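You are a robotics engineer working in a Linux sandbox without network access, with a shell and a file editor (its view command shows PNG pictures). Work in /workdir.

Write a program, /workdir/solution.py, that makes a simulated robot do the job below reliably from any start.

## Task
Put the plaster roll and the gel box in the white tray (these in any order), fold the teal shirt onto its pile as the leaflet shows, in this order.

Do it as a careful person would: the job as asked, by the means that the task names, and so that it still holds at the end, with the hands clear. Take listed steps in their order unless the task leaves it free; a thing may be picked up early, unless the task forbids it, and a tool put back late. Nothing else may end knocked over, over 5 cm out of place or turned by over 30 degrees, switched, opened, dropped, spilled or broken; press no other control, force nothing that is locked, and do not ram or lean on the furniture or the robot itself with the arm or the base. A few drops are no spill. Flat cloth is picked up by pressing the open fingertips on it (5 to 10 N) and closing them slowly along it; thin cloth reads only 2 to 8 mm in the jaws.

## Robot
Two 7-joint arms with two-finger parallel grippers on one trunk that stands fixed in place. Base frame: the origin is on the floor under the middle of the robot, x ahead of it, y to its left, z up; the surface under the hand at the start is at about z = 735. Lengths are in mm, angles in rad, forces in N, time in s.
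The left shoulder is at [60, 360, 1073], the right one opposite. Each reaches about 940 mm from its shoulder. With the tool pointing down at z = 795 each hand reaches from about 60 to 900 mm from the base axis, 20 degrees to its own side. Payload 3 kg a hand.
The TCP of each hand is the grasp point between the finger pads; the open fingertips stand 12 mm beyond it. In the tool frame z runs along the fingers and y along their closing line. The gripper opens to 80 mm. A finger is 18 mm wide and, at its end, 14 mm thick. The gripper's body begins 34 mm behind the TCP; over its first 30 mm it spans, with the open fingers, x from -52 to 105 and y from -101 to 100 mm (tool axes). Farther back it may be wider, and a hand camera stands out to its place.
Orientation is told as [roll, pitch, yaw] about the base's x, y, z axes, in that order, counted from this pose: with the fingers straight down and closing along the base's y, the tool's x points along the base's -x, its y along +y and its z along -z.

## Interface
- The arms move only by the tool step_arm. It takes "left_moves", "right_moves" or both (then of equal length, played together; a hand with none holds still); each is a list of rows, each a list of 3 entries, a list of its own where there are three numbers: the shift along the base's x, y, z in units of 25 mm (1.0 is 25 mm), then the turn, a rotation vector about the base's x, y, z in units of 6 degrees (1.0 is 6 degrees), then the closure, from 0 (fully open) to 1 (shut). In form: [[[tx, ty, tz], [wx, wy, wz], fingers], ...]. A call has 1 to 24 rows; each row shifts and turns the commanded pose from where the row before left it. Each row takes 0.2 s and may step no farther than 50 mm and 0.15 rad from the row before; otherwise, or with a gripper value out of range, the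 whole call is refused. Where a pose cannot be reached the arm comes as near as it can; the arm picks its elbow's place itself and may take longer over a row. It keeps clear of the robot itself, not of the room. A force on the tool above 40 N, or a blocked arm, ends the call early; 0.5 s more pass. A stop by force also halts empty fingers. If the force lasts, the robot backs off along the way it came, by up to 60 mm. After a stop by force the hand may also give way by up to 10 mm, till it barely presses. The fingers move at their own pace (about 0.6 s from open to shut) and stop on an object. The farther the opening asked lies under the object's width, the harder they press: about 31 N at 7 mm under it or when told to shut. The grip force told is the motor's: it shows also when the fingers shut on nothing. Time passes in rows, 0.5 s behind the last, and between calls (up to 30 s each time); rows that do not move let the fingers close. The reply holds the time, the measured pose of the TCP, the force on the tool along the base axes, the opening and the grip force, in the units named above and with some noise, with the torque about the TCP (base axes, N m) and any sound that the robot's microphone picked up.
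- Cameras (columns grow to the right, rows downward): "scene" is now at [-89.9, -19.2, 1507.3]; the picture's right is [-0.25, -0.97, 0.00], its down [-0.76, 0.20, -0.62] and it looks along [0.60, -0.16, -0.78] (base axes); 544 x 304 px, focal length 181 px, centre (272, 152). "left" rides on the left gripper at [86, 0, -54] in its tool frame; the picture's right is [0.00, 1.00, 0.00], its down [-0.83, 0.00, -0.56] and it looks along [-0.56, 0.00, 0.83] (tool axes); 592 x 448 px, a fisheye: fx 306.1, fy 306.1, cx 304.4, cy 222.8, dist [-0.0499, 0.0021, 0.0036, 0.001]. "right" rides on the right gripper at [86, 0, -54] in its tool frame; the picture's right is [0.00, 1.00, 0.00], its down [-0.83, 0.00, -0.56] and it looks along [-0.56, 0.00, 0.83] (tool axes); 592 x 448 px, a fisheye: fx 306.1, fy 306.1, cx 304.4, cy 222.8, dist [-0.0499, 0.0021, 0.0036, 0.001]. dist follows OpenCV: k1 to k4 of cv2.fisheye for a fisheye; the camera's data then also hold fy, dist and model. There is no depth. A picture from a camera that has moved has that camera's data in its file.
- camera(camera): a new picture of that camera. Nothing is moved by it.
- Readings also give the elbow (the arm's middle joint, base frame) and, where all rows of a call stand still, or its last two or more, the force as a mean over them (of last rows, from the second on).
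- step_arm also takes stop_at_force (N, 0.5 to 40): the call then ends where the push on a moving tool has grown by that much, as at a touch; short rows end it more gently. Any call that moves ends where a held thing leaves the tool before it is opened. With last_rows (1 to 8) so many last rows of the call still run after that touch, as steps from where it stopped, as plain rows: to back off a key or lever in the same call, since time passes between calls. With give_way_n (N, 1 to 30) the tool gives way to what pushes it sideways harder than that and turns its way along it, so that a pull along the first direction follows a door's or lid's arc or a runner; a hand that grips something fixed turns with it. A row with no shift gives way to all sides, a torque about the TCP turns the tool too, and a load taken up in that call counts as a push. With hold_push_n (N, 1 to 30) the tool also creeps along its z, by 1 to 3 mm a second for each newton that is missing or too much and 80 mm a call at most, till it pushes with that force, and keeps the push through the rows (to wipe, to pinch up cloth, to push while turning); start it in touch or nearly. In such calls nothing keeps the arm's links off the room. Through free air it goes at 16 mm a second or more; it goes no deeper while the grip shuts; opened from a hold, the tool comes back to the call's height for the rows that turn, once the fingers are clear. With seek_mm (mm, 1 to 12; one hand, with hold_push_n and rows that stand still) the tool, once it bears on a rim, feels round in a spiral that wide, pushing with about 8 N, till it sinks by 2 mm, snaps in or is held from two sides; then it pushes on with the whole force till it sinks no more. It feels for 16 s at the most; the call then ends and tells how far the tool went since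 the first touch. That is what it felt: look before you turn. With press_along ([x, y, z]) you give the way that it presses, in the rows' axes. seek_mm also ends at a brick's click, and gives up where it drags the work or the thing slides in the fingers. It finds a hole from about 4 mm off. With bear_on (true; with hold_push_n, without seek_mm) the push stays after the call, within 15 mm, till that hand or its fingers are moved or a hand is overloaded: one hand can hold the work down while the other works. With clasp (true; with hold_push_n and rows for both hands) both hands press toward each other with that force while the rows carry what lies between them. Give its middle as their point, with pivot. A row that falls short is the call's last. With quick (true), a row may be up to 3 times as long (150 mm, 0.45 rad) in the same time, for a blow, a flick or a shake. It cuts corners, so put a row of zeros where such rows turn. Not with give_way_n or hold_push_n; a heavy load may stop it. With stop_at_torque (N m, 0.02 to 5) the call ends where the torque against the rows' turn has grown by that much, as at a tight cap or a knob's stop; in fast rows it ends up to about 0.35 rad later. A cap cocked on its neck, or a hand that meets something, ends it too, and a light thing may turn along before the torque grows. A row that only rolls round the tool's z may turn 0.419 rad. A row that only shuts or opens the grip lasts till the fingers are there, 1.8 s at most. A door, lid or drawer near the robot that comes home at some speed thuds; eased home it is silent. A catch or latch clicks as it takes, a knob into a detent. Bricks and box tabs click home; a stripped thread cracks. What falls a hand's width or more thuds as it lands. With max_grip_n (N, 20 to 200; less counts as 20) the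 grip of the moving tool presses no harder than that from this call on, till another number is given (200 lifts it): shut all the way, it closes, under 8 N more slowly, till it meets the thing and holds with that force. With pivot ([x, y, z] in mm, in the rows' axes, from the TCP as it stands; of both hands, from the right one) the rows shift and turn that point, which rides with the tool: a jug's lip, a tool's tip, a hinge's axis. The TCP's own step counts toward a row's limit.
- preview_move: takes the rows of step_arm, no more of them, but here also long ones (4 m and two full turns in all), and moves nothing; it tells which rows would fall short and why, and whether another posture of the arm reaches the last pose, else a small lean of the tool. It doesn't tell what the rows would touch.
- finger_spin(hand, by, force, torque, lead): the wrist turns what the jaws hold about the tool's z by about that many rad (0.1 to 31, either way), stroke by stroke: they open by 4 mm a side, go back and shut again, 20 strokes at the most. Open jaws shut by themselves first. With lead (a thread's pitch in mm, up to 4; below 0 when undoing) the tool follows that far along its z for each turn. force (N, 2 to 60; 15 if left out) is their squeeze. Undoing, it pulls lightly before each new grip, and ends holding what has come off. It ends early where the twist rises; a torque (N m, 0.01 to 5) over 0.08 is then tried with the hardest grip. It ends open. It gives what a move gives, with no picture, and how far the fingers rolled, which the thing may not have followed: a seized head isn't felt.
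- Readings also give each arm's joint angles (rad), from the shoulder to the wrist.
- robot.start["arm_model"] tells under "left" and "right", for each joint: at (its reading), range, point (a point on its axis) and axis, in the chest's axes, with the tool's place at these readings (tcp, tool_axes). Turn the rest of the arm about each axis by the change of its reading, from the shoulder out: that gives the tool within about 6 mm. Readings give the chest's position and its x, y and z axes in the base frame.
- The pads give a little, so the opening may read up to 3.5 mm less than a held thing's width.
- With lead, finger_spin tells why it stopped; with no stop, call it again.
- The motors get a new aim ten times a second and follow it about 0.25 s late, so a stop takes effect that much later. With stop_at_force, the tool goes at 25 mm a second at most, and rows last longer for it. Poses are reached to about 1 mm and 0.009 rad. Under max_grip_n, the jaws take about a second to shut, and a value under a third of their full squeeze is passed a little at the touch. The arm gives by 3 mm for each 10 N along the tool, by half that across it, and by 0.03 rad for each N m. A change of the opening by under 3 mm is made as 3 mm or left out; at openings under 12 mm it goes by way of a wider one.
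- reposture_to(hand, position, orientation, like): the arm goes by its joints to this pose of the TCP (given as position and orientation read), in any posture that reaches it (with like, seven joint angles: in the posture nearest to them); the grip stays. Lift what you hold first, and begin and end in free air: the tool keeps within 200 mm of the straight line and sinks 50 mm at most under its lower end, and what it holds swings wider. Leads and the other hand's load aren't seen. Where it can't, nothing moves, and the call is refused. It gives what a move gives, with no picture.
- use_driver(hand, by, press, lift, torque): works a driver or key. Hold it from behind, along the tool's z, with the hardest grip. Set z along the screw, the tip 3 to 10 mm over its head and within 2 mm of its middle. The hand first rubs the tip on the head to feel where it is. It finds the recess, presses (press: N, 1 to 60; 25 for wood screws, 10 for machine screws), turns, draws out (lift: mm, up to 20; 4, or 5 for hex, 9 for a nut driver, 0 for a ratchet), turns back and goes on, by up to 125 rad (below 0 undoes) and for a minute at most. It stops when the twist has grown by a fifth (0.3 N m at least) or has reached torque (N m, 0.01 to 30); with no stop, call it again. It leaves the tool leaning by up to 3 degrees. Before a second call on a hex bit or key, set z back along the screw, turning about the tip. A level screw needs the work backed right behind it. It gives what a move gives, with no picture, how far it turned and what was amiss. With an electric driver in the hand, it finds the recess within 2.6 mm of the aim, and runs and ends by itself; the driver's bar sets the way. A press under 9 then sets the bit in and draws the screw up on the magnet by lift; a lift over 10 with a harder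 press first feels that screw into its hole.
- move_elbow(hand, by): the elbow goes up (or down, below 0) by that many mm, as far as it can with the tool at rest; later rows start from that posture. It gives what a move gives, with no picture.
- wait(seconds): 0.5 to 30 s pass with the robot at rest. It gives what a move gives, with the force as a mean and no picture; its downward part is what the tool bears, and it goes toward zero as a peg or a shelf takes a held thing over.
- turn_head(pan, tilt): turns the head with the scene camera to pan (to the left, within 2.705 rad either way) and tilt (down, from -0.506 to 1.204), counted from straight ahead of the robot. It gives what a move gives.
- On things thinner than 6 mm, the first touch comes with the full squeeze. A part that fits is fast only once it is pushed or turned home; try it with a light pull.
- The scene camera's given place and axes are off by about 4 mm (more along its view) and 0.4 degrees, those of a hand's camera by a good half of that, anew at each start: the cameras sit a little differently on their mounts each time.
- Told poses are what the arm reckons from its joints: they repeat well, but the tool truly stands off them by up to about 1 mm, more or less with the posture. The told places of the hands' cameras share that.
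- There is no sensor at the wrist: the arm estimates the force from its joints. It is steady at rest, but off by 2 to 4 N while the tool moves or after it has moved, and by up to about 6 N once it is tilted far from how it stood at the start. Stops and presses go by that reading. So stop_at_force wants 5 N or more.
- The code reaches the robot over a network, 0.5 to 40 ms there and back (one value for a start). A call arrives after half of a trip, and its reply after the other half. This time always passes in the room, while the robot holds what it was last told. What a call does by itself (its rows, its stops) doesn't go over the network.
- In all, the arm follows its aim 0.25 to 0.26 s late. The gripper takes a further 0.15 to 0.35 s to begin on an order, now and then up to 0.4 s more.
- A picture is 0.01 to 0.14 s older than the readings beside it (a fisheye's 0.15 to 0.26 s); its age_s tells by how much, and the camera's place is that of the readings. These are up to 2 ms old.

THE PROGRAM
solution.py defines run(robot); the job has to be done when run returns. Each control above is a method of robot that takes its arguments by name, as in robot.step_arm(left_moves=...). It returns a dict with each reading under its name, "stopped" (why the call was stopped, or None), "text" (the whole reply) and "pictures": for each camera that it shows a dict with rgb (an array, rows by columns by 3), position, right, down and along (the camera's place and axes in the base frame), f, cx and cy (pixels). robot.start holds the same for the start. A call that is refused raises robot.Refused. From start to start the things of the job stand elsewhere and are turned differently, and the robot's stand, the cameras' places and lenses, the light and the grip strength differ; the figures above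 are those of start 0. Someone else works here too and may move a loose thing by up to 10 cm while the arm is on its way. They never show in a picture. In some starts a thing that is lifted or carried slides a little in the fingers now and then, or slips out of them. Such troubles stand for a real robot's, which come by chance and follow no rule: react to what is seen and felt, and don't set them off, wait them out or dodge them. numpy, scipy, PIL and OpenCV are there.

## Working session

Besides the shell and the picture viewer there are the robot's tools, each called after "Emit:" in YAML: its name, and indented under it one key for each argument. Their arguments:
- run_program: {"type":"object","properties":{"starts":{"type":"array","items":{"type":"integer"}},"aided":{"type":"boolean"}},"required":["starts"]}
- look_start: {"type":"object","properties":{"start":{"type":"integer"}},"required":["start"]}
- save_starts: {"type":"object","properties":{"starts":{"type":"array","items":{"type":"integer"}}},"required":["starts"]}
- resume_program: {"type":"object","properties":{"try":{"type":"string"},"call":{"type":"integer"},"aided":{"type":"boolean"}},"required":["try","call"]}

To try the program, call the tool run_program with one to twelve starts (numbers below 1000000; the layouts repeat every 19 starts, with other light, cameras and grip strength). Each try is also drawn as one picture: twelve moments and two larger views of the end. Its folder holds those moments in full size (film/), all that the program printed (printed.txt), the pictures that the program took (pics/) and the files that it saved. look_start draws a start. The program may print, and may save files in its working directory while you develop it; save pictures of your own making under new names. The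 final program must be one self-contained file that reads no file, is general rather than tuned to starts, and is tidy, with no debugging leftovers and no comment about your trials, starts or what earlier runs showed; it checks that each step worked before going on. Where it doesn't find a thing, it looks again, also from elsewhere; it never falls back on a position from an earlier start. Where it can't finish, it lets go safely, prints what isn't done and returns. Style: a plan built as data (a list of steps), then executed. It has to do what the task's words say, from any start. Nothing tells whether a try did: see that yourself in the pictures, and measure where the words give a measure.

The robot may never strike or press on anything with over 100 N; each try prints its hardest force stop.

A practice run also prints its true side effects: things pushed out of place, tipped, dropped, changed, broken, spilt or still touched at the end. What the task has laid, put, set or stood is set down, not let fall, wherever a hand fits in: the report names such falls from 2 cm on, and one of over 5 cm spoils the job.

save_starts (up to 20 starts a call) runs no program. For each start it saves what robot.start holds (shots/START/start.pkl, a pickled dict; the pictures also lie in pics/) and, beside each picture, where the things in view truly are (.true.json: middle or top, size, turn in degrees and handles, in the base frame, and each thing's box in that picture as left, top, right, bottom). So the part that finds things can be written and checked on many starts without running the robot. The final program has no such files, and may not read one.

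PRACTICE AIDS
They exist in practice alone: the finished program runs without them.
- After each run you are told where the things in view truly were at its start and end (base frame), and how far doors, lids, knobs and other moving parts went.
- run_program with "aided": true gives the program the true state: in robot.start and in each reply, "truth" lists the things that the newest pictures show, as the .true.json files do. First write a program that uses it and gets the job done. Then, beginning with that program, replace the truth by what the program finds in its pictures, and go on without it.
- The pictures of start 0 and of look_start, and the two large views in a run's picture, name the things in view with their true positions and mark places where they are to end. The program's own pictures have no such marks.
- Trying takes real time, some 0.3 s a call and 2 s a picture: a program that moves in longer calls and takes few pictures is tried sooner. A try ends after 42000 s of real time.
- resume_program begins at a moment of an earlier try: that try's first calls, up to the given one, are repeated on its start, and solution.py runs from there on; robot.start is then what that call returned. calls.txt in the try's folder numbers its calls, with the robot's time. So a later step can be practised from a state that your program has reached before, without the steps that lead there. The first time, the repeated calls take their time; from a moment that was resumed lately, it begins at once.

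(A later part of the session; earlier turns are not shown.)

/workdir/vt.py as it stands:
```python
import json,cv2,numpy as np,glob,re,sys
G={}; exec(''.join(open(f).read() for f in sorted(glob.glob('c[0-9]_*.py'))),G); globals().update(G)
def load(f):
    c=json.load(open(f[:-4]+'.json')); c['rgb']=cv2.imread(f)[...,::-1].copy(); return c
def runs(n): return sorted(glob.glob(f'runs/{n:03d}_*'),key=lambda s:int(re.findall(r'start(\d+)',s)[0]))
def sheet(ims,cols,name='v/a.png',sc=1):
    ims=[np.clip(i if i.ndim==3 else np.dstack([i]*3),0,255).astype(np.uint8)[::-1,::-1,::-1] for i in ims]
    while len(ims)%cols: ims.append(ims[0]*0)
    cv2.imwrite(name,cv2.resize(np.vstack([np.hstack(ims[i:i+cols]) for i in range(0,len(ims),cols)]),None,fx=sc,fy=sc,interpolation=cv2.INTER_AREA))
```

Emit:
run_program:
  starts: [420,421,423,424,425,427,429,430,432,433,435,436]

```text
start 420: the program ran to its end; ended at 229 s after 119 calls; force stops 0; side effects: none; picture: runs/046_start420/film.png
truly, at the start (base frame, mm): plaster roll middle [379.0, 72.0, 747.0], turned -92.0 degrees; shirt tray top [488.0, 260.0, 739.0], turned -86.0 degrees; gel box middle [526.0, 75.0, 748.0], turned 27.0 degrees; teal shirt middle [611.0, -150.0, 737.0], its own corners (two of the hem, then the upper outer ends) [[380.0, -317.0, 737.0], [380.0, 16.0, 737.0], [726.0, 102.0, 738.0], [726.0, -402.0, 738.0]], the middle of its top edge [814.0, -150.0, 737.0], 100% lying open; white tray middle [488.0, 260.0, 750.0], turned -86.0 degrees; red tape gun middle [539.0, 454.0, 764.0], turned 10.0 degrees
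truly, at the end (base frame, mm): plaster roll middle [528.0, 260.0, 751.0], turned -84.0 degrees; shirt tray top [488.0, 260.0, 739.0], turned -86.0 degrees; gel box middle [459.0, 255.0, 752.0], turned -86.0 degrees; teal shirt middle [507.0, -561.0, 790.0], its own corners (two of the hem, then the upper outer ends) [[594.0, -546.0, 782.0], [581.0, -622.0, 782.0], [538.0, -501.0, 795.0], [513.0, -612.0, 786.0]], the middle of its top edge [633.0, -598.0, 778.0], 28% lying open; folded teal shirt middle [530.0, -563.0, 766.0], turned -100.0 degrees; folded teal shirt middle [527.0, -575.0, 745.0], turned -103.0 degrees; white tray middle [488.0, 260.0, 750.0], turned -86.0 degrees; red tape gun middle [539.0, 454.0, 764.0], turned 10.0 degrees; leaflet middle [830.0, -647.0, 868.0], turned -103.0 degrees; brown carton right bottom flap middle [423.0, 660.0, 739.0], turned to -0.0 degrees (shut 90.0, open 0.0); brown carton right wall middle [505.0, 660.0, 739.0], turned to 2.0 degrees (shut 90.0, open 0.0)
truly, parts that move: brown carton right wall turns from 90 (shut) to 0 (open) degrees: 2 at the start, 2 to 2 on the way, 2 at the end; brown carton right top flap turns from 90 (shut) to 0 (open) degrees: -0 at the start, -0 to -0 on the way, -0 at the end; brown carton right bottom flap turns from 90 (shut) to 0 (open) degrees: -0 at the start, -0 to -0 on the way, -0 at the end; brown carton back wall turns from 90 (shut) to 0 (open) degrees: 178 at the start, 178 to 178 on the way, 178 at the end; brown carton back top flap turns from 90 (shut) to 0 (open) degrees: 0 at the start, 0 to 0 on the way, 0 at the end; brown carton back bottom flap turns from 90 (shut) to 0 (open) degrees: 0 at the start, 0 to 0 on the way, 0 at the end
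The roll and the box are in the tray, and the shirt lies folded on its pile.

start 421: the program ran to its end; ended at 241 s after 109 calls; force stops 0; side effects: none; picture: runs/046_start421/film.png
truly, at the start (base frame, mm): plaster roll middle [546.0, 47.0, 747.0], turned -104.0 degrees; shirt tray top [555.0, 173.0, 739.0], turned -93.0 degrees; gel box middle [636.0, 40.0, 748.0], turned -162.0 degrees; teal shirt middle [711.0, -200.0, 737.0], its own corners (two of the hem, then the upper outer ends) [[480.0, -367.0, 737.0], [480.0, -34.0, 737.0], [826.0, 52.0, 738.0], [826.0, -452.0, 738.0]], the middle of its top edge [914.0, -200.0, 737.0], 100% lying open; white tray middle [555.0, 173.0, 750.0], turned -93.0 degrees; folded teal shirt middle [644.0, -560.0, 766.0], turned -89.0 degrees; folded teal shirt middle [643.0, -568.0, 745.0], turned -91.0 degrees; red tape gun middle [639.0, 404.0, 764.0], turned 10.0 degrees
truly, at the end (base frame, mm): plaster roll middle [595.0, 173.0, 751.0], turned -58.0 degrees; shirt tray top [555.0, 173.0, 739.0], turned -93.0 degrees; gel box middle [523.0, 175.0, 752.0], turned 87.0 degrees; teal shirt middle [629.0, -565.0, 790.0], its own corners (two of the hem, then the upper outer ends) [[713.0, -517.0, 781.0], [711.0, -597.0, 779.0], [676.0, -555.0, 787.0], [643.0, -601.0, 788.0]], the middle of its top edge [762.0, -558.0, 778.0], 29% lying open; folded teal shirt middle [644.0, -560.0, 766.0], turned -89.0 degrees; folded teal shirt middle [643.0, -568.0, 745.0], turned -91.0 degrees; white tray middle [555.0, 173.0, 750.0], turned -93.0 degrees; leaflet middle [936.0, -711.0, 868.0], turned -103.0 degrees; red tape gun middle [639.0, 404.0, 764.0], turned 10.0 degrees; brown carton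 right bottom flap middle [523.0, 610.0, 739.0], turned to -0.0 degrees (shut 90.0, open 0.0); brown carton back bottom flap middle [519.0, 640.0, 746.0], turned to 0.0 degrees (shut 90.0, open 0.0); brown carton right wall middle [605.0, 610.0, 739.0], turned to 2.0 degrees (shut 90.0, open 0.0)
truly, parts that move: brown carton right bottom flap turns from 90 (shut) to 0 (open) degrees: -0 at the start, -0 to -0 on the way, -0 at the end; brown carton right wall turns from 90 (shut) to 0 (open) degrees: 2 at the start, 2 to 2 on the way, 2 at the end; brown carton back bottom flap turns from 90 (shut) to 0 (open) degrees: 0 at the start, 0 to 0 on the way, 0 at the end
The roll and the box are in the tray, and the shirt lies folded on its pile.

start 423: the program ran to its end; ended at 212 s after 110 calls; force stops 0; side effects: none; picture: runs/046_start423/film.png
truly, at the start (base frame, mm): plaster roll middle [537.0, 46.0, 747.0], turned -126.0 degrees; shirt tray top [546.0, 180.0, 739.0], turned -86.0 degrees; gel box middle [766.0, 127.0, 748.0], turned -107.0 degrees; teal shirt middle [711.0, -200.0, 737.0], its own corners (two of the hem, then the upper outer ends) [[479.0, -367.0, 737.0], [480.0, -34.0, 737.0], [826.0, 52.0, 738.0], [826.0, -453.0, 738.0]], the middle of its top edge [914.0, -200.0, 737.0], 100% lying open; white tray middle [546.0, 180.0, 750.0], turned -86.0 degrees; red tape gun middle [639.0, 404.0, 764.0], turned 10.0 degrees; folded teal shirt middle [639.0, -604.0, 766.0], turned -118.0 degrees; folded teal shirt middle [632.0, -606.0, 745.0], turned -120.0 degrees
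truly, at the end (base frame, mm): plaster roll middle [585.0, 180.0, 751.0], turned -118.0 degrees; shirt tray top [546.0, 180.0, 739.0], turned -86.0 degrees; gel box middle [515.0, 173.0, 752.0], turned -86.0 degrees; teal shirt middle [629.0, -595.0, 788.0], its own corners (two of the hem, then the upper outer ends) [[737.0, -610.0, 782.0], [675.0, -698.0, 788.0], [671.0, -545.0, 791.0], [613.0, -662.0, 787.0]], the middle of its top edge [740.0, -653.0, 778.0], 28% lying open; folded teal shirt middle [639.0, -604.0, 766.0], turned -118.0 degrees; folded teal shirt middle [632.0, -606.0, 745.0], turned -120.0 degrees; white tray middle [546.0, 180.0, 750.0], turned -86.0 degrees; leaflet middle [948.0, -719.0, 868.0], turned -101.0 degrees; red tape gun middle [639.0, 404.0, 764.0], turned 10.0 degrees; brown carton right bottom flap middle [523.0, 610.0, 739.0], turned to -0.0 degrees (shut 90.0, open 0.0); brown carton back bottom flap middle [519.0, 640.0, 746.0], turned to 0.0 degrees (shut 90.0, open 0.0); brown carton right wall middle [605.0, 610.0, 739.0], turned to 2.0 degrees (shut 90.0, open 0.0)
truly, parts that move: brown carton right wall turns from 90 (shut) to 0 (open) degrees: 2 at the start, 2 to 2 on the way, 2 at the end; brown carton right top flap turns from 90 (shut) to 0 (open) degrees: -0 at the start, -0 to -0 on the way, -0 at the end; brown carton right bottom flap turns from 90 (shut) to 0 (open) degrees: -0 at the start, -0 to -0 on the way, -0 at the end; brown carton back bottom flap turns from 90 (shut) to 0 (open) degrees: 0 at the start, 0 to 0 on the way, 0 at the end
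The roll and the box are in the tray, and the shirt lies folded on its pile.

start 424: the program ran to its end; ended at 220 s after 118 calls; force stops 0; side effects: none; picture: runs/046_start424/film.png
truly, at the start (base frame, mm): plaster roll middle [597.0, 0.0, 747.0], turned -71.0 degrees; shirt tray top [545.0, 173.0, 739.0], turned -90.0 degrees; gel box middle [732.0, 99.0, 748.0], turned -8.0 degrees; teal shirt middle [711.0, -200.0, 737.0], its own corners (two of the hem, then the upper outer ends) [[479.0, -367.0, 737.0], [480.0, -34.0, 737.0], [826.0, 52.0, 738.0], [826.0, -453.0, 738.0]], the middle of its top edge [914.0, -200.0, 737.0], 100% lying open; white tray middle [545.0, 173.0, 750.0], turned -90.0 degrees; red tape gun middle [639.0, 404.0, 764.0], turned 10.0 degrees; folded teal shirt middle [581.0, -552.0, 766.0], turned -86.0 degrees; folded teal shirt middle [583.0, -558.0, 745.0], turned -89.0 degrees
truly, at the end (base frame, mm): plaster roll middle [583.0, 175.0, 751.0], turned -66.0 degrees; shirt tray top [545.0, 173.0, 739.0], turned -90.0 degrees; gel box middle [512.0, 172.0, 752.0], turned -90.0 degrees; teal shirt middle [560.0, -554.0, 789.0], its own corners (two of the hem, then the upper outer ends) [[645.0, -509.0, 781.0], [646.0, -578.0, 780.0], [581.0, -500.0, 790.0], [582.0, -616.0, 787.0]], the middle of its top edge [687.0, -541.0, 778.0], 28% lying open; folded teal shirt middle [582.0, -552.0, 766.0], turned -86.0 degrees; folded teal shirt middle [583.0, -558.0, 745.0], turned -89.0 degrees; white tray middle [545.0, 173.0, 750.0], turned -90.0 degrees; red tape gun middle [639.0, 404.0, 764.0], turned 10.0 degrees; leaflet middle [915.0, -739.0, 868.0], turned -108.0 degrees; brown carton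 right bottom flap middle [523.0, 610.0, 739.0], turned to -0.0 degrees (shut 90.0, open 0.0); brown carton back bottom flap middle [519.0, 640.0, 746.0], turned to 0.0 degrees (shut 90.0, open 0.0); brown carton right wall middle [605.0, 610.0, 739.0], turned to 2.0 degrees (shut 90.0, open 0.0)
truly, parts that move: brown carton right bottom flap turns from 90 (shut) to 0 (open) degrees: -0 at the start, -0 to -0 on the way, -0 at the end; brown carton back bottom flap turns from 90 (shut) to 0 (open) degrees: 0 at the start, 0 to 0 on the way, 0 at the end; brown carton right wall turns from 90 (shut) to 0 (open) degrees: 2 at the start, 2 to 2 on the way, 2 at the end
The roll and the box are in the tray, and the shirt lies folded on its pile.

start 425: the program ran to its end; ended at 233 s after 120 calls; force stops 0; side effects: none; picture: runs/046_start425/film.png
truly, at the start (base frame, mm): plaster roll middle [386.0, 77.0, 747.0], turned -114.0 degrees; shirt tray top [515.0, 235.0, 739.0], turned -71.0 degrees; gel box middle [577.0, 102.0, 748.0], turned 10.0 degrees; teal shirt middle [611.0, -150.0, 737.0], its own corners (two of the hem, then the upper outer ends) [[379.0, -317.0, 737.0], [380.0, 16.0, 737.0], [726.0, 102.0, 738.0], [726.0, -403.0, 738.0]], the middle of its top edge [814.0, -150.0, 737.0], 100% lying open; white tray middle [515.0, 235.0, 750.0], turned -71.0 degrees; red tape gun middle [539.0, 454.0, 764.0], turned 10.0 degrees; folded teal shirt middle [528.0, -509.0, 766.0], turned -93.0 degrees; folded teal shirt middle [526.0, -521.0, 745.0], turned -96.0 degrees
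truly, at the end (base frame, mm): plaster roll middle [550.0, 249.0, 751.0], turned -96.0 degrees; shirt tray top [515.0, 235.0, 739.0], turned -71.0 degrees; gel box middle [483.0, 223.0, 752.0], turned -72.0 degrees; teal shirt middle [501.0, -508.0, 789.0], its own corners (two of the hem, then the upper outer ends) [[590.0, -480.0, 785.0], [579.0, -561.0, 780.0], [545.0, -469.0, 796.0], [524.0, -562.0, 787.0]], the middle of its top edge [632.0, -514.0, 778.0], 28% lying open; folded teal shirt middle [528.0, -509.0, 766.0], turned -93.0 degrees; folded teal shirt middle [526.0, -521.0, 745.0], turned -96.0 degrees; white tray middle [515.0, 235.0, 750.0], turned -71.0 degrees; red tape gun middle [539.0, 454.0, 764.0], turned 10.0 degrees; leaflet middle [838.0, -652.0, 868.0], turned -100.0 degrees; brown carton right bottom flap middle [423.0, 660.0, 739.0], turned to -0.0 degrees (shut 90.0, open 0.0); brown carton right wall middle [505.0, 660.0, 739.0], turned to 2.0 degrees (shut 90.0, open 0.0)
truly, parts that move: brown carton right top flap turns from 90 (shut) to 0 (open) degrees: -0 at the start, -0 to -0 on the way, -0 at the end; brown carton right wall turns from 90 (shut) to 0 (open) degrees: 2 at the start, 2 to 2 on the way, 2 at the end; brown carton back top flap turns from 90 (shut) to 0 (open) degrees: 0 at the start, 0 to 0 on the way, 0 at the end; brown carton back wall turns from 90 (shut) to 0 (open) degrees: 178 at the start, 178 to 178 on the way, 178 at the end; brown carton right bottom flap turns from 90 (shut) to 0 (open) degrees: -0 at the start, -0 to -0 on the way, -0 at the end
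The roll and the box are in the tray, and the shirt lies folded on its pile.

start 427: the program ran to its end; ended at 207 s after 108 calls; force stops 0; side effects: none; picture: runs/046_start427/film.png
truly, at the start (base frame, mm): plaster roll middle [577.0, -14.0, 747.0], turned -118.0 degrees; shirt tray top [521.0, 129.0, 739.0], turned -94.0 degrees; gel box middle [621.0, -92.0, 748.0], turned 0.0 degrees; teal shirt middle [661.0, -300.0, 737.0], its own corners (two of the hem, then the upper outer ends) [[429.0, -467.0, 737.0], [430.0, -134.0, 737.0], [776.0, -48.0, 738.0], [776.0, -553.0, 738.0]], the middle of its top edge [864.0, -300.0, 737.0], 100% lying open; white tray middle [521.0, 129.0, 750.0], turned -94.0 degrees; red tape gun middle [589.0, 304.0, 764.0], turned 10.0 degrees; folded teal shirt middle [550.0, -680.0, 766.0], turned -81.0 degrees; folded teal shirt middle [552.0, -683.0, 745.0], turned -84.0 degrees
truly, at the end (base frame, mm): plaster roll middle [561.0, 128.0, 751.0], turned -94.0 degrees; shirt tray top [521.0, 129.0, 739.0], turned -94.0 degrees; gel box middle [495.0, 137.0, 752.0], turned -94.0 degrees; teal shirt middle [527.0, -685.0, 789.0], its own corners (two of the hem, then the upper outer ends) [[598.0, -642.0, 779.0], [600.0, -700.0, 783.0], [552.0, -614.0, 797.0], [568.0, -734.0, 787.0]], the middle of its top edge [658.0, -663.0, 778.0], 28% lying open; folded teal shirt middle [550.0, -680.0, 766.0], turned -81.0 degrees; folded teal shirt middle [552.0, -683.0, 745.0], turned -84.0 degrees; red tape gun middle [589.0, 304.0, 764.0], turned 10.0 degrees; brown carton right bottom flap middle [473.0, 510.0, 739.0], turned to -0.0 degrees (shut 90.0, open 0.0); brown carton back bottom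 flap middle [469.0, 540.0, 746.0], turned to 0.0 degrees (shut 90.0, open 0.0); white tray middle [521.0, 129.0, 750.0], turned -94.0 degrees; brown carton right wall middle [555.0, 510.0, 739.0], turned to 2.0 degrees (shut 90.0, open 0.0); brown carton back wall middle [555.0, 540.0, 746.0], turned to 178.0 degrees (shut 90.0, open 0.0); leaflet middle [897.0, -804.0, 868.0], turned -104.0 degrees; brown carton right top flap middle [638.0, 510.0, 739.0], turned to -0.0 degrees (shut 90.0, open 0.0); brown carton back top flap middle [641.0, 540.0, 746.0], turned to 0.0 degrees (shut 90.0, open 0.0)
truly, parts that move: brown carton back wall turns from 90 (shut) to 0 (open) degrees: 178 at the start, 178 to 178 on the way, 178 at the end; brown carton back top flap turns from 90 (shut) to 0 (open) degrees: 0 at the start, 0 to 0 on the way, 0 at the end; brown carton back bottom flap turns from 90 (shut) to 0 (open) degrees: 0 at the start, 0 to 0 on the way, 0 at the end; brown carton right bottom flap turns from 90 (shut) to 0 (open) degrees: -0 at the start, -0 to -0 on the way, -0 at the end; brown carton right wall turns from 90 (shut) to 0 (open) degrees: 2 at the start, 2 to 2 on the way, 2 at the end; brown carton right top flap turns from 90 (shut) to 0 (open) degrees: -0 at the start, -0 to -0 on the way, -0 at the end
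The roll and the box are in the tray, and the shirt lies folded on its pile.

start 429: the program ran to its end; ended at 218 s after 111 calls; force stops 0; side effects: none; picture: runs/046_start429/film.png
truly, at the start (base frame, mm): plaster roll middle [410.0, -15.0, 747.0], turned -83.0 degrees; shirt tray top [514.0, 152.0, 739.0], turned -101.0 degrees; gel box middle [495.0, -24.0, 748.0], turned -13.0 degrees; teal shirt middle [611.0, -250.0, 737.0], its own corners (two of the hem, then the upper outer ends) [[379.0, -417.0, 737.0], [380.0, -84.0, 737.0], [726.0, 2.0, 738.0], [726.0, -503.0, 738.0]], the middle of its top edge [814.0, -250.0, 737.0], 100% lying open; red tape gun middle [539.0, 354.0, 764.0], turned 10.0 degrees; white tray middle [514.0, 152.0, 750.0], turned -101.0 degrees; folded teal shirt middle [502.0, -600.0, 766.0], turned -95.0 degrees; folded teal shirt middle [500.0, -613.0, 745.0], turned -98.0 degrees; brown carton right top flap middle [588.0, 560.0, 739.0], turned to -0.0 degrees (shut 90.0, open 0.0); brown carton right wall middle [505.0, 560.0, 739.0], turned to 2.0 degrees (shut 90.0, open 0.0); brown carton back top flap middle [591.0, 590.0, 746.0], turned to 0.0 degrees (shut 90.0, open 0.0)
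truly, at the end (base frame, mm): plaster roll middle [553.0, 145.0, 751.0], turned -96.0 degrees; shirt tray top [514.0, 152.0, 739.0], turned -101.0 degrees; gel box middle [485.0, 161.0, 752.0], turned -101.0 degrees; teal shirt middle [491.0, -594.0, 790.0], its own corners (two of the hem, then the upper outer ends) [[572.0, -578.0, 781.0], [573.0, -646.0, 781.0], [520.0, -546.0, 802.0], [524.0, -640.0, 786.0]], the middle of its top edge [622.0, -595.0, 777.0], 28% lying open; folded teal shirt middle [502.0, -600.0, 766.0], turned -95.0 degrees; folded teal shirt middle [500.0, -613.0, 745.0], turned -98.0 degrees; red tape gun middle [539.0, 354.0, 764.0], turned 10.0 degrees; white tray middle [514.0, 152.0, 750.0], turned -101.0 degrees; brown carton right bottom flap middle [423.0, 560.0, 739.0], turned to -0.0 degrees (shut 90.0, open 0.0); brown carton right wall middle [505.0, 560.0, 739.0], turned to 2.0 degrees (shut 90.0, open 0.0); brown carton back bottom flap middle [419.0, 590.0, 746.0], turned to 0.0 degrees (shut 90.0, open 0.0); brown carton back wall middle [505.0, 590.0, 746.0], turned to 178.0 degrees (shut 90.0, open 0.0); brown carton right top flap middle [588.0, 560.0, 739.0], turned to -0.0 degrees (shut 90.0, open 0.0); leaflet middle [868.0, -745.0, 868.0], turned -104.0 degrees; brown carton back top flap middle [591.0, 590.0, 746.0], turned to 0.0 degrees (shut 90.0, open 0.0)
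truly, parts that move: brown carton right top flap turns from 90 (shut) to 0 (open) degrees: -0 at the start, -0 to -0 on the way, -0 at the end; brown carton right wall turns from 90 (shut) to 0 (open) degrees: 2 at the start, 2 to 2 on the way, 2 at the end; brown carton back top flap turns from 90 (shut) to 0 (open) degrees: 0 at the start, 0 to 0 on the way, 0 at the end; brown carton back wall turns from 90 (shut) to 0 (open) degrees: 178 at the start, 178 to 178 on the way, 178 at the end; brown carton back bottom flap turns from 90 (shut) to 0 (open) degrees: 0 at the start, 0 to 0 on the way, 0 at the end; brown carton right bottom flap turns from 90 (shut) to 0 (open) degrees: -0 at the start, -0 to -0 on the way, -0 at the end
The roll and the box are in the tray, and the shirt lies folded on its pile.

start 430: the program ran to its end; ended at 211 s after 109 calls; force stops 0; side effects: none; picture: runs/046_start430/film.png
truly, at the start (base frame, mm): plaster roll middle [375.0, 3.0, 747.0], turned -103.0 degrees; shirt tray top [441.0, 122.0, 739.0], turned -98.0 degrees; gel box middle [503.0, -16.0, 748.0], turned 3.0 degrees; teal shirt middle [611.0, -250.0, 737.0], its own corners (two of the hem, then the upper outer ends) [[379.0, -417.0, 737.0], [380.0, -84.0, 737.0], [726.0, 2.0, 738.0], [726.0, -503.0, 738.0]], the middle of its top edge [814.0, -250.0, 737.0], 100% lying open; white tray middle [441.0, 122.0, 750.0], turned -98.0 degrees; folded teal shirt middle [536.0, -660.0, 766.0], turned -76.0 degrees; folded teal shirt middle [538.0, -662.0, 745.0], turned -79.0 degrees; red tape gun middle [539.0, 354.0, 764.0], turned 10.0 degrees
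truly, at the end (base frame, mm): plaster roll middle [489.0, 113.0, 751.0], turned 22.0 degrees; shirt tray top [441.0, 122.0, 739.0], turned -98.0 degrees; gel box middle [416.0, 129.0, 752.0], turned -98.0 degrees; teal shirt middle [515.0, -663.0, 789.0], its own corners (two of the hem, then the upper outer ends) [[601.0, -615.0, 780.0], [608.0, -699.0, 785.0], [521.0, -602.0, 791.0], [553.0, -711.0, 786.0]], the middle of its top edge [636.0, -626.0, 778.0], 27% lying open; folded teal shirt middle [536.0, -660.0, 766.0], turned -76.0 degrees; folded teal shirt middle [538.0, -662.0, 745.0], turned -79.0 degrees; red tape gun middle [539.0, 354.0, 764.0], turned 10.0 degrees; leaflet middle [814.0, -770.0, 868.0], turned -96.0 degrees; white tray middle [441.0, 122.0, 750.0], turned -98.0 degrees; brown carton right bottom flap middle [423.0, 560.0, 739.0], turned to -0.0 degrees (shut 90.0, open 0.0); brown carton right wall middle [505.0, 560.0, 739.0], turned to 2.0 degrees (shut 90.0, open 0.0); brown carton back bottom flap middle [419.0, 590.0, 746.0], turned to 0.0 degrees (shut 90.0, open 0.0); brown carton back wall middle [505.0, 590.0, 746.0], turned to 178.0 degrees (shut 90.0, open 0.0); brown carton right top flap middle [588.0, 560.0, 739.0], turned to -0.0 degrees (shut 90.0, open 0.0); brown carton back top flap middle [591.0, 590.0, 746.0], turned to 0.0 degrees (shut 90.0, open 0.0)
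truly, parts that move: brown carton right wall turns from 90 (shut) to 0 (open) degrees: 2 at the start, 2 to 2 on the way, 2 at the end; brown carton right bottom flap turns from 90 (shut) to 0 (open) degrees: -0 at the start, -0 to -0 on the way, -0 at the end; brown carton back bottom flap turns from 90 (shut) to 0 (open) degrees: 0 at the start, 0 to 0 on the way, 0 at the end; brown carton back wall turns from 90 (shut) to 0 (open) degrees: 178 at the start, 178 to 178 on the way, 178 at the end; brown carton right top flap turns from 90 (shut) to 0 (open) degrees: -0 at the start, -0 to -0 on the way, -0 at the end; brown carton back top flap turns from 90 (shut) to 0 (open) degrees: 0 at the start, 0 to 0 on the way, 0 at the end
The roll and the box are in the tray, and the shirt lies folded on its pile.

start 432: the program ran to its end; ended at 214 s after 112 calls; force stops 0; side effects: none; picture: runs/046_start432/film.png
truly, at the start (base frame, mm): plaster roll middle [474.0, 72.0, 747.0], turned -81.0 degrees; shirt tray top [588.0, 247.0, 739.0], turned -69.0 degrees; gel box middle [619.0, 104.0, 748.0], turned -4.0 degrees; teal shirt middle [611.0, -150.0, 737.0], its own corners (two of the hem, then the upper outer ends) [[379.0, -317.0, 737.0], [380.0, 16.0, 737.0], [726.0, 102.0, 738.0], [726.0, -403.0, 738.0]], the middle of its top edge [814.0, -150.0, 737.0], 100% lying open; white tray middle [588.0, 247.0, 750.0], turned -69.0 degrees; red tape gun middle [539.0, 454.0, 764.0], turned 10.0 degrees; brown carton right top flap middle [588.0, 660.0, 739.0], turned to -0.0 degrees (shut 90.0, open 0.0); brown carton right wall middle [505.0, 660.0, 739.0], turned to 2.0 degrees (shut 90.0, open 0.0)
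truly, at the end (base frame, mm): plaster roll middle [624.0, 263.0, 751.0], turned -60.0 degrees; shirt tray top [588.0, 247.0, 739.0], turned -69.0 degrees; gel box middle [557.0, 235.0, 752.0], turned -70.0 degrees; teal shirt middle [494.0, -545.0, 789.0], its own corners (two of the hem, then the upper outer ends) [[583.0, -492.0, 781.0], [564.0, -593.0, 780.0], [532.0, -485.0, 796.0], [502.0, -607.0, 785.0]], the middle of its top edge [625.0, -559.0, 778.0], 29% lying open; folded teal shirt middle [512.0, -554.0, 766.0], turned -96.0 degrees; folded teal shirt middle [509.0, -567.0, 745.0], turned -98.0 degrees; red tape gun middle [539.0, 454.0, 764.0], turned 10.0 degrees; white tray middle [588.0, 247.0, 750.0], turned -69.0 degrees; leaflet middle [839.0, -690.0, 868.0], turned -111.0 degrees; brown carton right bottom flap middle [423.0, 660.0, 739.0], turned to -0.0 degrees (shut 90.0, open 0.0); brown carton right wall middle [505.0, 660.0, 739.0], turned to 2.0 degrees (shut 90.0, open 0.0)
truly, parts that move: brown carton right top flap turns from 90 (shut) to 0 (open) degrees: -0 at the start, -0 to -0 on the way, -0 at the end; brown carton right wall turns from 90 (shut) to 0 (open) degrees: 2 at the start, 2 to 2 on the way, 2 at the end; brown carton back top flap turns from 90 (shut) to 0 (open) degrees: 0 at the start, 0 to 0 on the way, 0 at the end; brown carton back wall turns from 90 (shut) to 0 (open) degrees: 178 at the start, 178 to 178 on the way, 178 at the end; brown carton right bottom flap turns from 90 (shut) to 0 (open) degrees: -0 at the start, -0 to -0 on the way, -0 at the end
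The roll and the box are in the tray, and the shirt lies folded on its pile.

start 433: the program ran to its end; ended at 229 s after 112 calls; force stops 0; side effects: none; picture: runs/046_start433/film.png
truly, at the start (base frame, mm): plaster roll middle [438.0, 90.0, 747.0], turned -83.0 degrees; shirt tray top [568.0, 236.0, 739.0], turned -85.0 degrees; gel box middle [533.0, 114.0, 748.0], turned -19.0 degrees; teal shirt middle [661.0, -150.0, 737.0], its own corners (two of the hem, then the upper outer ends) [[429.0, -317.0, 737.0], [430.0, 16.0, 737.0], [776.0, 102.0, 738.0], [776.0, -403.0, 738.0]], the middle of its top edge [864.0, -150.0, 737.0], 100% lying open; white tray middle [568.0, 236.0, 750.0], turned -85.0 degrees; red tape gun middle [589.0, 454.0, 764.0], turned 10.0 degrees; folded teal shirt middle [563.0, -511.0, 766.0], turned -98.0 degrees; folded teal shirt middle [560.0, -525.0, 745.0], turned -101.0 degrees
truly, at the end (base frame, mm): plaster roll middle [605.0, 238.0, 751.0], turned -79.0 degrees; shirt tray top [568.0, 236.0, 739.0], turned -85.0 degrees; gel box middle [534.0, 227.0, 752.0], turned -84.0 degrees; teal shirt middle [535.0, -512.0, 789.0], its own corners (two of the hem, then the upper outer ends) [[630.0, -512.0, 785.0], [618.0, -548.0, 782.0], [570.0, -490.0, 789.0], [548.0, -562.0, 786.0]], the middle of its top edge [660.0, -535.0, 778.0], 26% lying open; folded teal shirt middle [563.0, -511.0, 766.0], turned -98.0 degrees; folded teal shirt middle [560.0, -525.0, 745.0], turned -101.0 degrees; white tray middle [568.0, 236.0, 750.0], turned -85.0 degrees; red tape gun middle [589.0, 454.0, 764.0], turned 10.0 degrees; leaflet middle [856.0, -708.0, 868.0], turned -102.0 degrees; brown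 carton right bottom flap middle [473.0, 660.0, 739.0], turned to -0.0 degrees (shut 90.0, open 0.0)
truly, parts that move: brown carton right top flap turns from 90 (shut) to 0 (open) degrees: -0 at the start, -0 to -0 on the way, -0 at the end; brown carton right wall turns from 90 (shut) to 0 (open) degrees: 2 at the start, 2 to 2 on the way, 2 at the end; brown carton right bottom flap turns from 90 (shut) to 0 (open) degrees: -0 at the start, -0 to -0 on the way, -0 at the end
The roll and the box are in the tray, and the shirt lies folded on its pile.

start 435: the program ran to its end; ended at 223 s after 118 calls; force stops 0; side effects: none; picture: runs/046_start435/film.png
truly, at the start (base frame, mm): plaster roll middle [392.0, -26.0, 747.0], turned -53.0 degrees; shirt tray top [536.0, 88.0, 739.0], turned -97.0 degrees; gel box middle [488.0, -30.0, 748.0], turned -17.0 degrees; teal shirt middle [611.0, -300.0, 737.0], its own corners (two of the hem, then the upper outer ends) [[379.0, -467.0, 737.0], [380.0, -134.0, 737.0], [726.0, -48.0, 738.0], [726.0, -553.0, 738.0]], the middle of its top edge [814.0, -300.0, 737.0], 100% lying open; white tray middle [536.0, 88.0, 750.0], turned -97.0 degrees; red tape gun middle [539.0, 304.0, 764.0], turned 10.0 degrees
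truly, at the end (base frame, mm): plaster roll middle [574.0, 81.0, 751.0], turned -61.0 degrees; shirt tray top [536.0, 88.0, 739.0], turned -97.0 degrees; gel box middle [508.0, 91.0, 752.0], turned -97.0 degrees; teal shirt middle [464.0, -728.0, 789.0], its own corners (two of the hem, then the upper outer ends) [[561.0, -697.0, 781.0], [546.0, -783.0, 780.0], [496.0, -682.0, 795.0], [479.0, -790.0, 787.0]], the middle of its top edge [591.0, -725.0, 778.0], 28% lying open; folded teal shirt middle [496.0, -729.0, 766.0], turned -93.0 degrees; folded teal shirt middle [494.0, -741.0, 745.0], turned -96.0 degrees; red tape gun middle [539.0, 304.0, 764.0], turned 10.0 degrees; brown carton right bottom flap middle [423.0, 510.0, 739.0], turned to -0.0 degrees (shut 90.0, open 0.0); brown carton right wall middle [505.0, 510.0, 739.0], turned to 2.0 degrees (shut 90.0, open 0.0); brown carton back bottom flap middle [419.0, 540.0, 746.0], turned to 0.0 degrees (shut 90.0, open 0.0); brown carton back wall middle [505.0, 540.0, 746.0], turned to 178.0 degrees (shut 90.0, open 0.0); leaflet middle [810.0, -861.0, 868.0], turned -101.0 degrees; brown carton right top flap middle [588.0, 510.0, 739.0], turned to -0.0 degrees (shut 90.0, open 0.0); brown carton back top flap middle [591.0, 540.0, 746.0], turned to 0.0 degrees (shut 90.0, open 0.0); white tray middle [536.0, 88.0, 750.0], turned -97.0 degrees
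truly, parts that move: brown carton right top flap turns from 90 (shut) to 0 (open) degrees: -0 at the start, -0 to -0 on the way, -0 at the end; brown carton right wall turns from 90 (shut) to 0 (open) degrees: 2 at the start, 2 to 2 on the way, 2 at the end; brown carton right bottom flap turns from 90 (shut) to 0 (open) degrees: -0 at the start, -0 to -0 on the way, -0 at the end; brown carton back bottom flap turns from 90 (shut) to 0 (open) degrees: 0 at the start, 0 to 0 on the way, 0 at the end; brown carton back wall turns from 90 (shut) to 0 (open) degrees: 178 at the start, 178 to 178 on the way, 178 at the end; brown carton back top flap turns from 90 (shut) to 0 (open) degrees: 0 at the start, 0 to 0 on the way, 0 at the end
The roll and the box are in the tray, and the shirt lies folded on its pile.

start 436: the program ran to its end; ended at 233 s after 118 calls; force stops 0; side effects: none; picture: runs/046_start436/film.png
truly, at the start (base frame, mm): plaster roll middle [550.0, 55.0, 747.0], turned -92.0 degrees; shirt tray top [594.0, 188.0, 739.0], turned -63.0 degrees; gel box middle [648.0, 34.0, 748.0], turned 1.0 degrees; teal shirt middle [711.0, -200.0, 737.0], its own corners (two of the hem, then the upper outer ends) [[479.0, -367.0, 737.0], [480.0, -34.0, 737.0], [826.0, 52.0, 738.0], [826.0, -453.0, 738.0]], the middle of its top edge [914.0, -200.0, 737.0], 100% lying open; white tray middle [594.0, 188.0, 750.0], turned -63.0 degrees; red tape gun middle [639.0, 404.0, 764.0], turned 10.0 degrees; folded teal shirt middle [620.0, -598.0, 766.0], turned -98.0 degrees; folded teal shirt middle [617.0, -612.0, 745.0], turned -100.0 degrees
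truly, at the end (base frame, mm): plaster roll middle [630.0, 207.0, 751.0], turned 4.0 degrees; shirt tray top [594.0, 188.0, 739.0], turned -63.0 degrees; gel box middle [564.0, 173.0, 752.0], turned -63.0 degrees; teal shirt middle [607.0, -589.0, 791.0], its own corners (two of the hem, then the upper outer ends) [[674.0, -567.0, 780.0], [672.0, -646.0, 782.0], [645.0, -548.0, 797.0], [614.0, -654.0, 792.0]], the middle of its top edge [744.0, -610.0, 768.0], 28% lying open; folded teal shirt middle [620.0, -598.0, 766.0], turned -98.0 degrees; folded teal shirt middle [617.0, -612.0, 745.0], turned -100.0 degrees; white tray middle [594.0, 188.0, 750.0], turned -63.0 degrees; red tape gun middle [639.0, 404.0, 764.0], turned 10.0 degrees; leaflet middle [929.0, -742.0, 868.0], turned -107.0 degrees; brown carton right bottom flap middle [523.0, 610.0, 739.0], turned to -0.0 degrees (shut 90.0, open 0.0); brown carton back bottom flap middle [519.0, 640.0, 746.0], turned to 0.0 degrees (shut 90.0, open 0.0); brown carton right wall middle [605.0, 610.0, 739.0], turned to 2.0 degrees (shut 90.0, open 0.0)
truly, parts that move: brown carton back wall turns from 90 (shut) to 0 (open) degrees: 178 at the start, 178 to 178 on the way, 178 at the end; brown carton back top flap turns from 90 (shut) to 0 (open) degrees: 0 at the start, 0 to 0 on the way, 0 at the end; brown carton back bottom flap turns from 90 (shut) to 0 (open) degrees: 0 at the start, 0 to 0 on the way, 0 at the end; brown carton right bottom flap turns from 90 (shut) to 0 (open) degrees: -0 at the start, -0 to -0 on the way, -0 at the end; brown carton right wall turns from 90 (shut) to 0 (open) degrees: 2 at the start, 2 to 2 on the way, 2 at the end
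The roll and the box are in the tray, and the shirt lies folded on its pile.
```

```bash
cd /workdir && cmp solution.py runs/046_start420/solution.py && cp solution.py old_sol_run46.txt; SC=1.2 python3 top2.py 46
```

```text
start  left right collar fold (edge minus pile edge, outward +)  | width length | max corner | widths at u=-90,0,60
420 -7 6 -5 15 | 188 239 | w 189 174 171 c -7 -9 -5 | paw (array([ 11, -16]), -4, 803)
421 -10 6 11 4 | 185 243 | w 185 180 176 c -8 -9 -5 | paw (array([24, -9]), 0, 804)
423 2 -7 1 -3 | 184 227 | w 181 177 171 c 6 2 0 | paw (array([17,  8]), -3, 791)
424 -7 0 0 1 | 182 230 | w 182 169 164 c -3 -5 -3 | paw (array([17, -3]), -1, 794)
425 6 -3 -3 14 | 191 240 | w 187 176 169 c 5 -3 0 | paw (array([10,  4]), -2, 804)
427 -6 -4 0 15 | 179 244 | w 178 168 169 c 0 0 2 | paw (array([14,  2]), -2, 803)
429 1 -7 6 7 | 183 242 | w 182 171 168 c 5 3 1 | paw (array([25,  9]), -1, 803)
430 4 -11 -2 3 | 182 230 | w 183 173 165 c 8 4 4 | paw (array([14, 15]), -2, 794)
432 5 -2 5 11 | 191 244 | w 190 180 170 c 3 3 -2 | paw (array([20,  2]), 0, 804)
433 -8 0 -8 13 | 181 234 | w 181 173 170 c -4 -6 -3 | paw (array([ 5, -7]), -3, 801)
435 0 -2 -13 18 | 187 234 | w 186 177 168 c 2 -1 2 | paw (array([ 0, 12]), -1, 798)
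436 4 -1 12 3 | 192 244 | w 192 175 171 c 2 1 -3 | paw (array([35, -5]), -3, 800)
```

View /workdir/v/a.png

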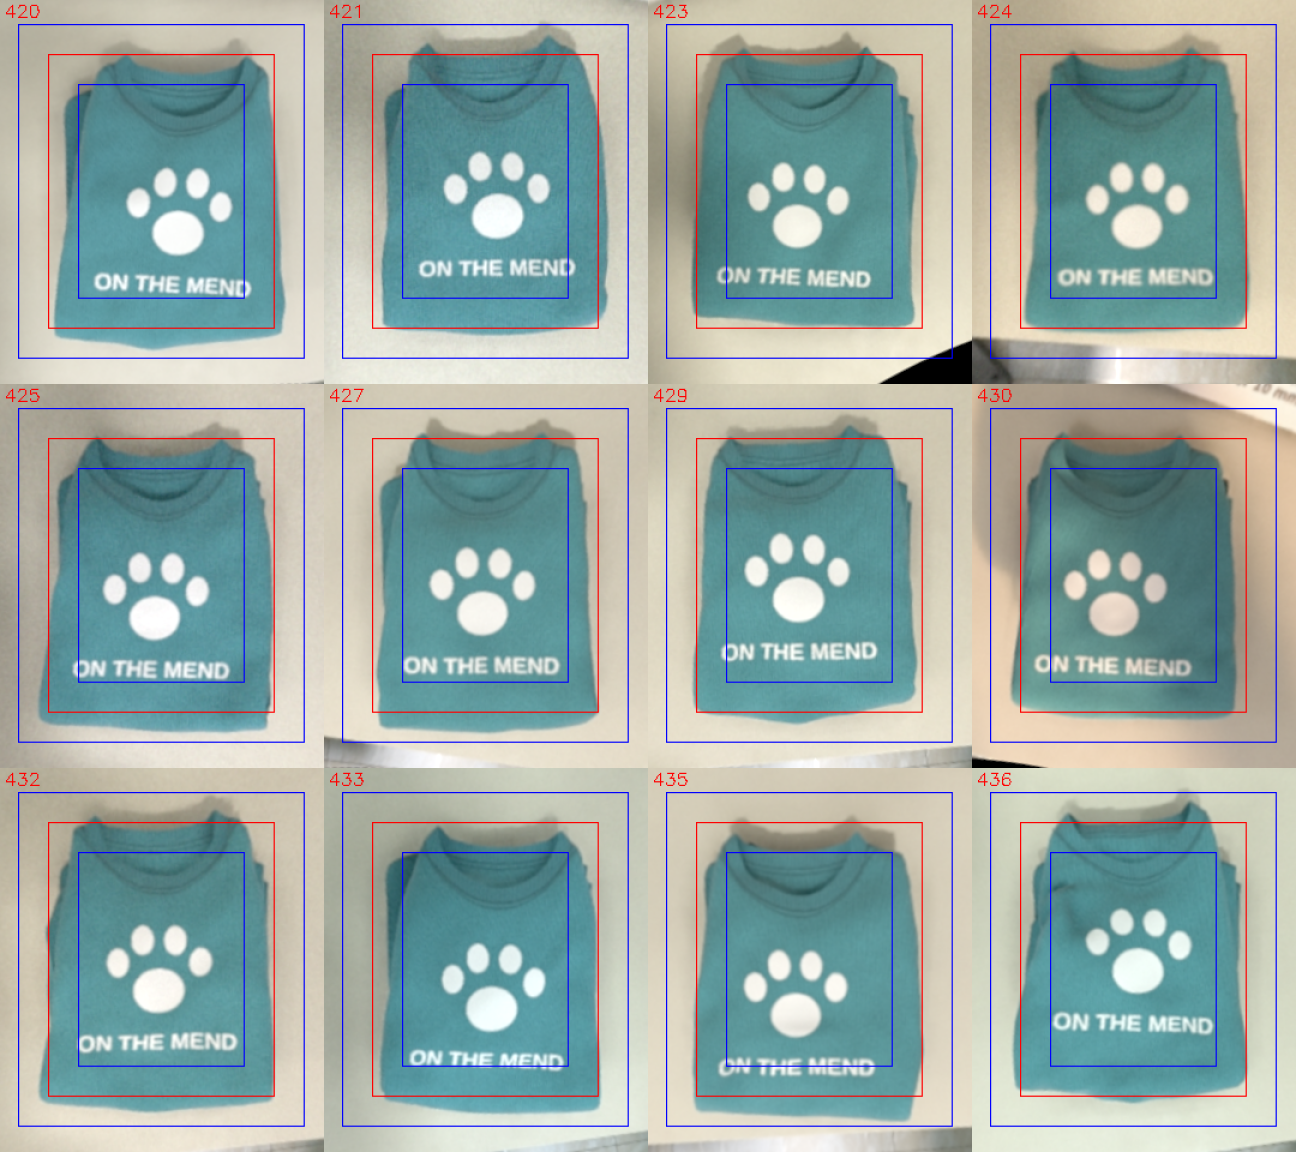

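```bash
cd /workdir; cmp solution.py old_sol_run46.txt && echo same; wc solution.py; ls runs | grep '^046'; for s in 420 421 424 425 435 436; do echo "=== $s"; cat runs/046_start$s/printed.txt; done
```

```text
same
 1122  6464 52098 solution.py
046_start420
046_start421
046_start423
046_start424
046_start425
046_start427
046_start429
046_start430
046_start432
046_start433
046_start435
046_start436
=== 420
The roll and the box are in the tray, and the shirt lies folded on its pile.
=== 421
The roll and the box are in the tray, and the shirt lies folded on its pile.
=== 424
The roll and the box are in the tray, and the shirt lies folded on its pile.
=== 425
The roll and the box are in the tray, and the shirt lies folded on its pile.
=== 435
The roll and the box are in the tray, and the shirt lies folded on its pile.
=== 436
The roll and the box are in the tray, and the shirt lies folded on its pile.
```

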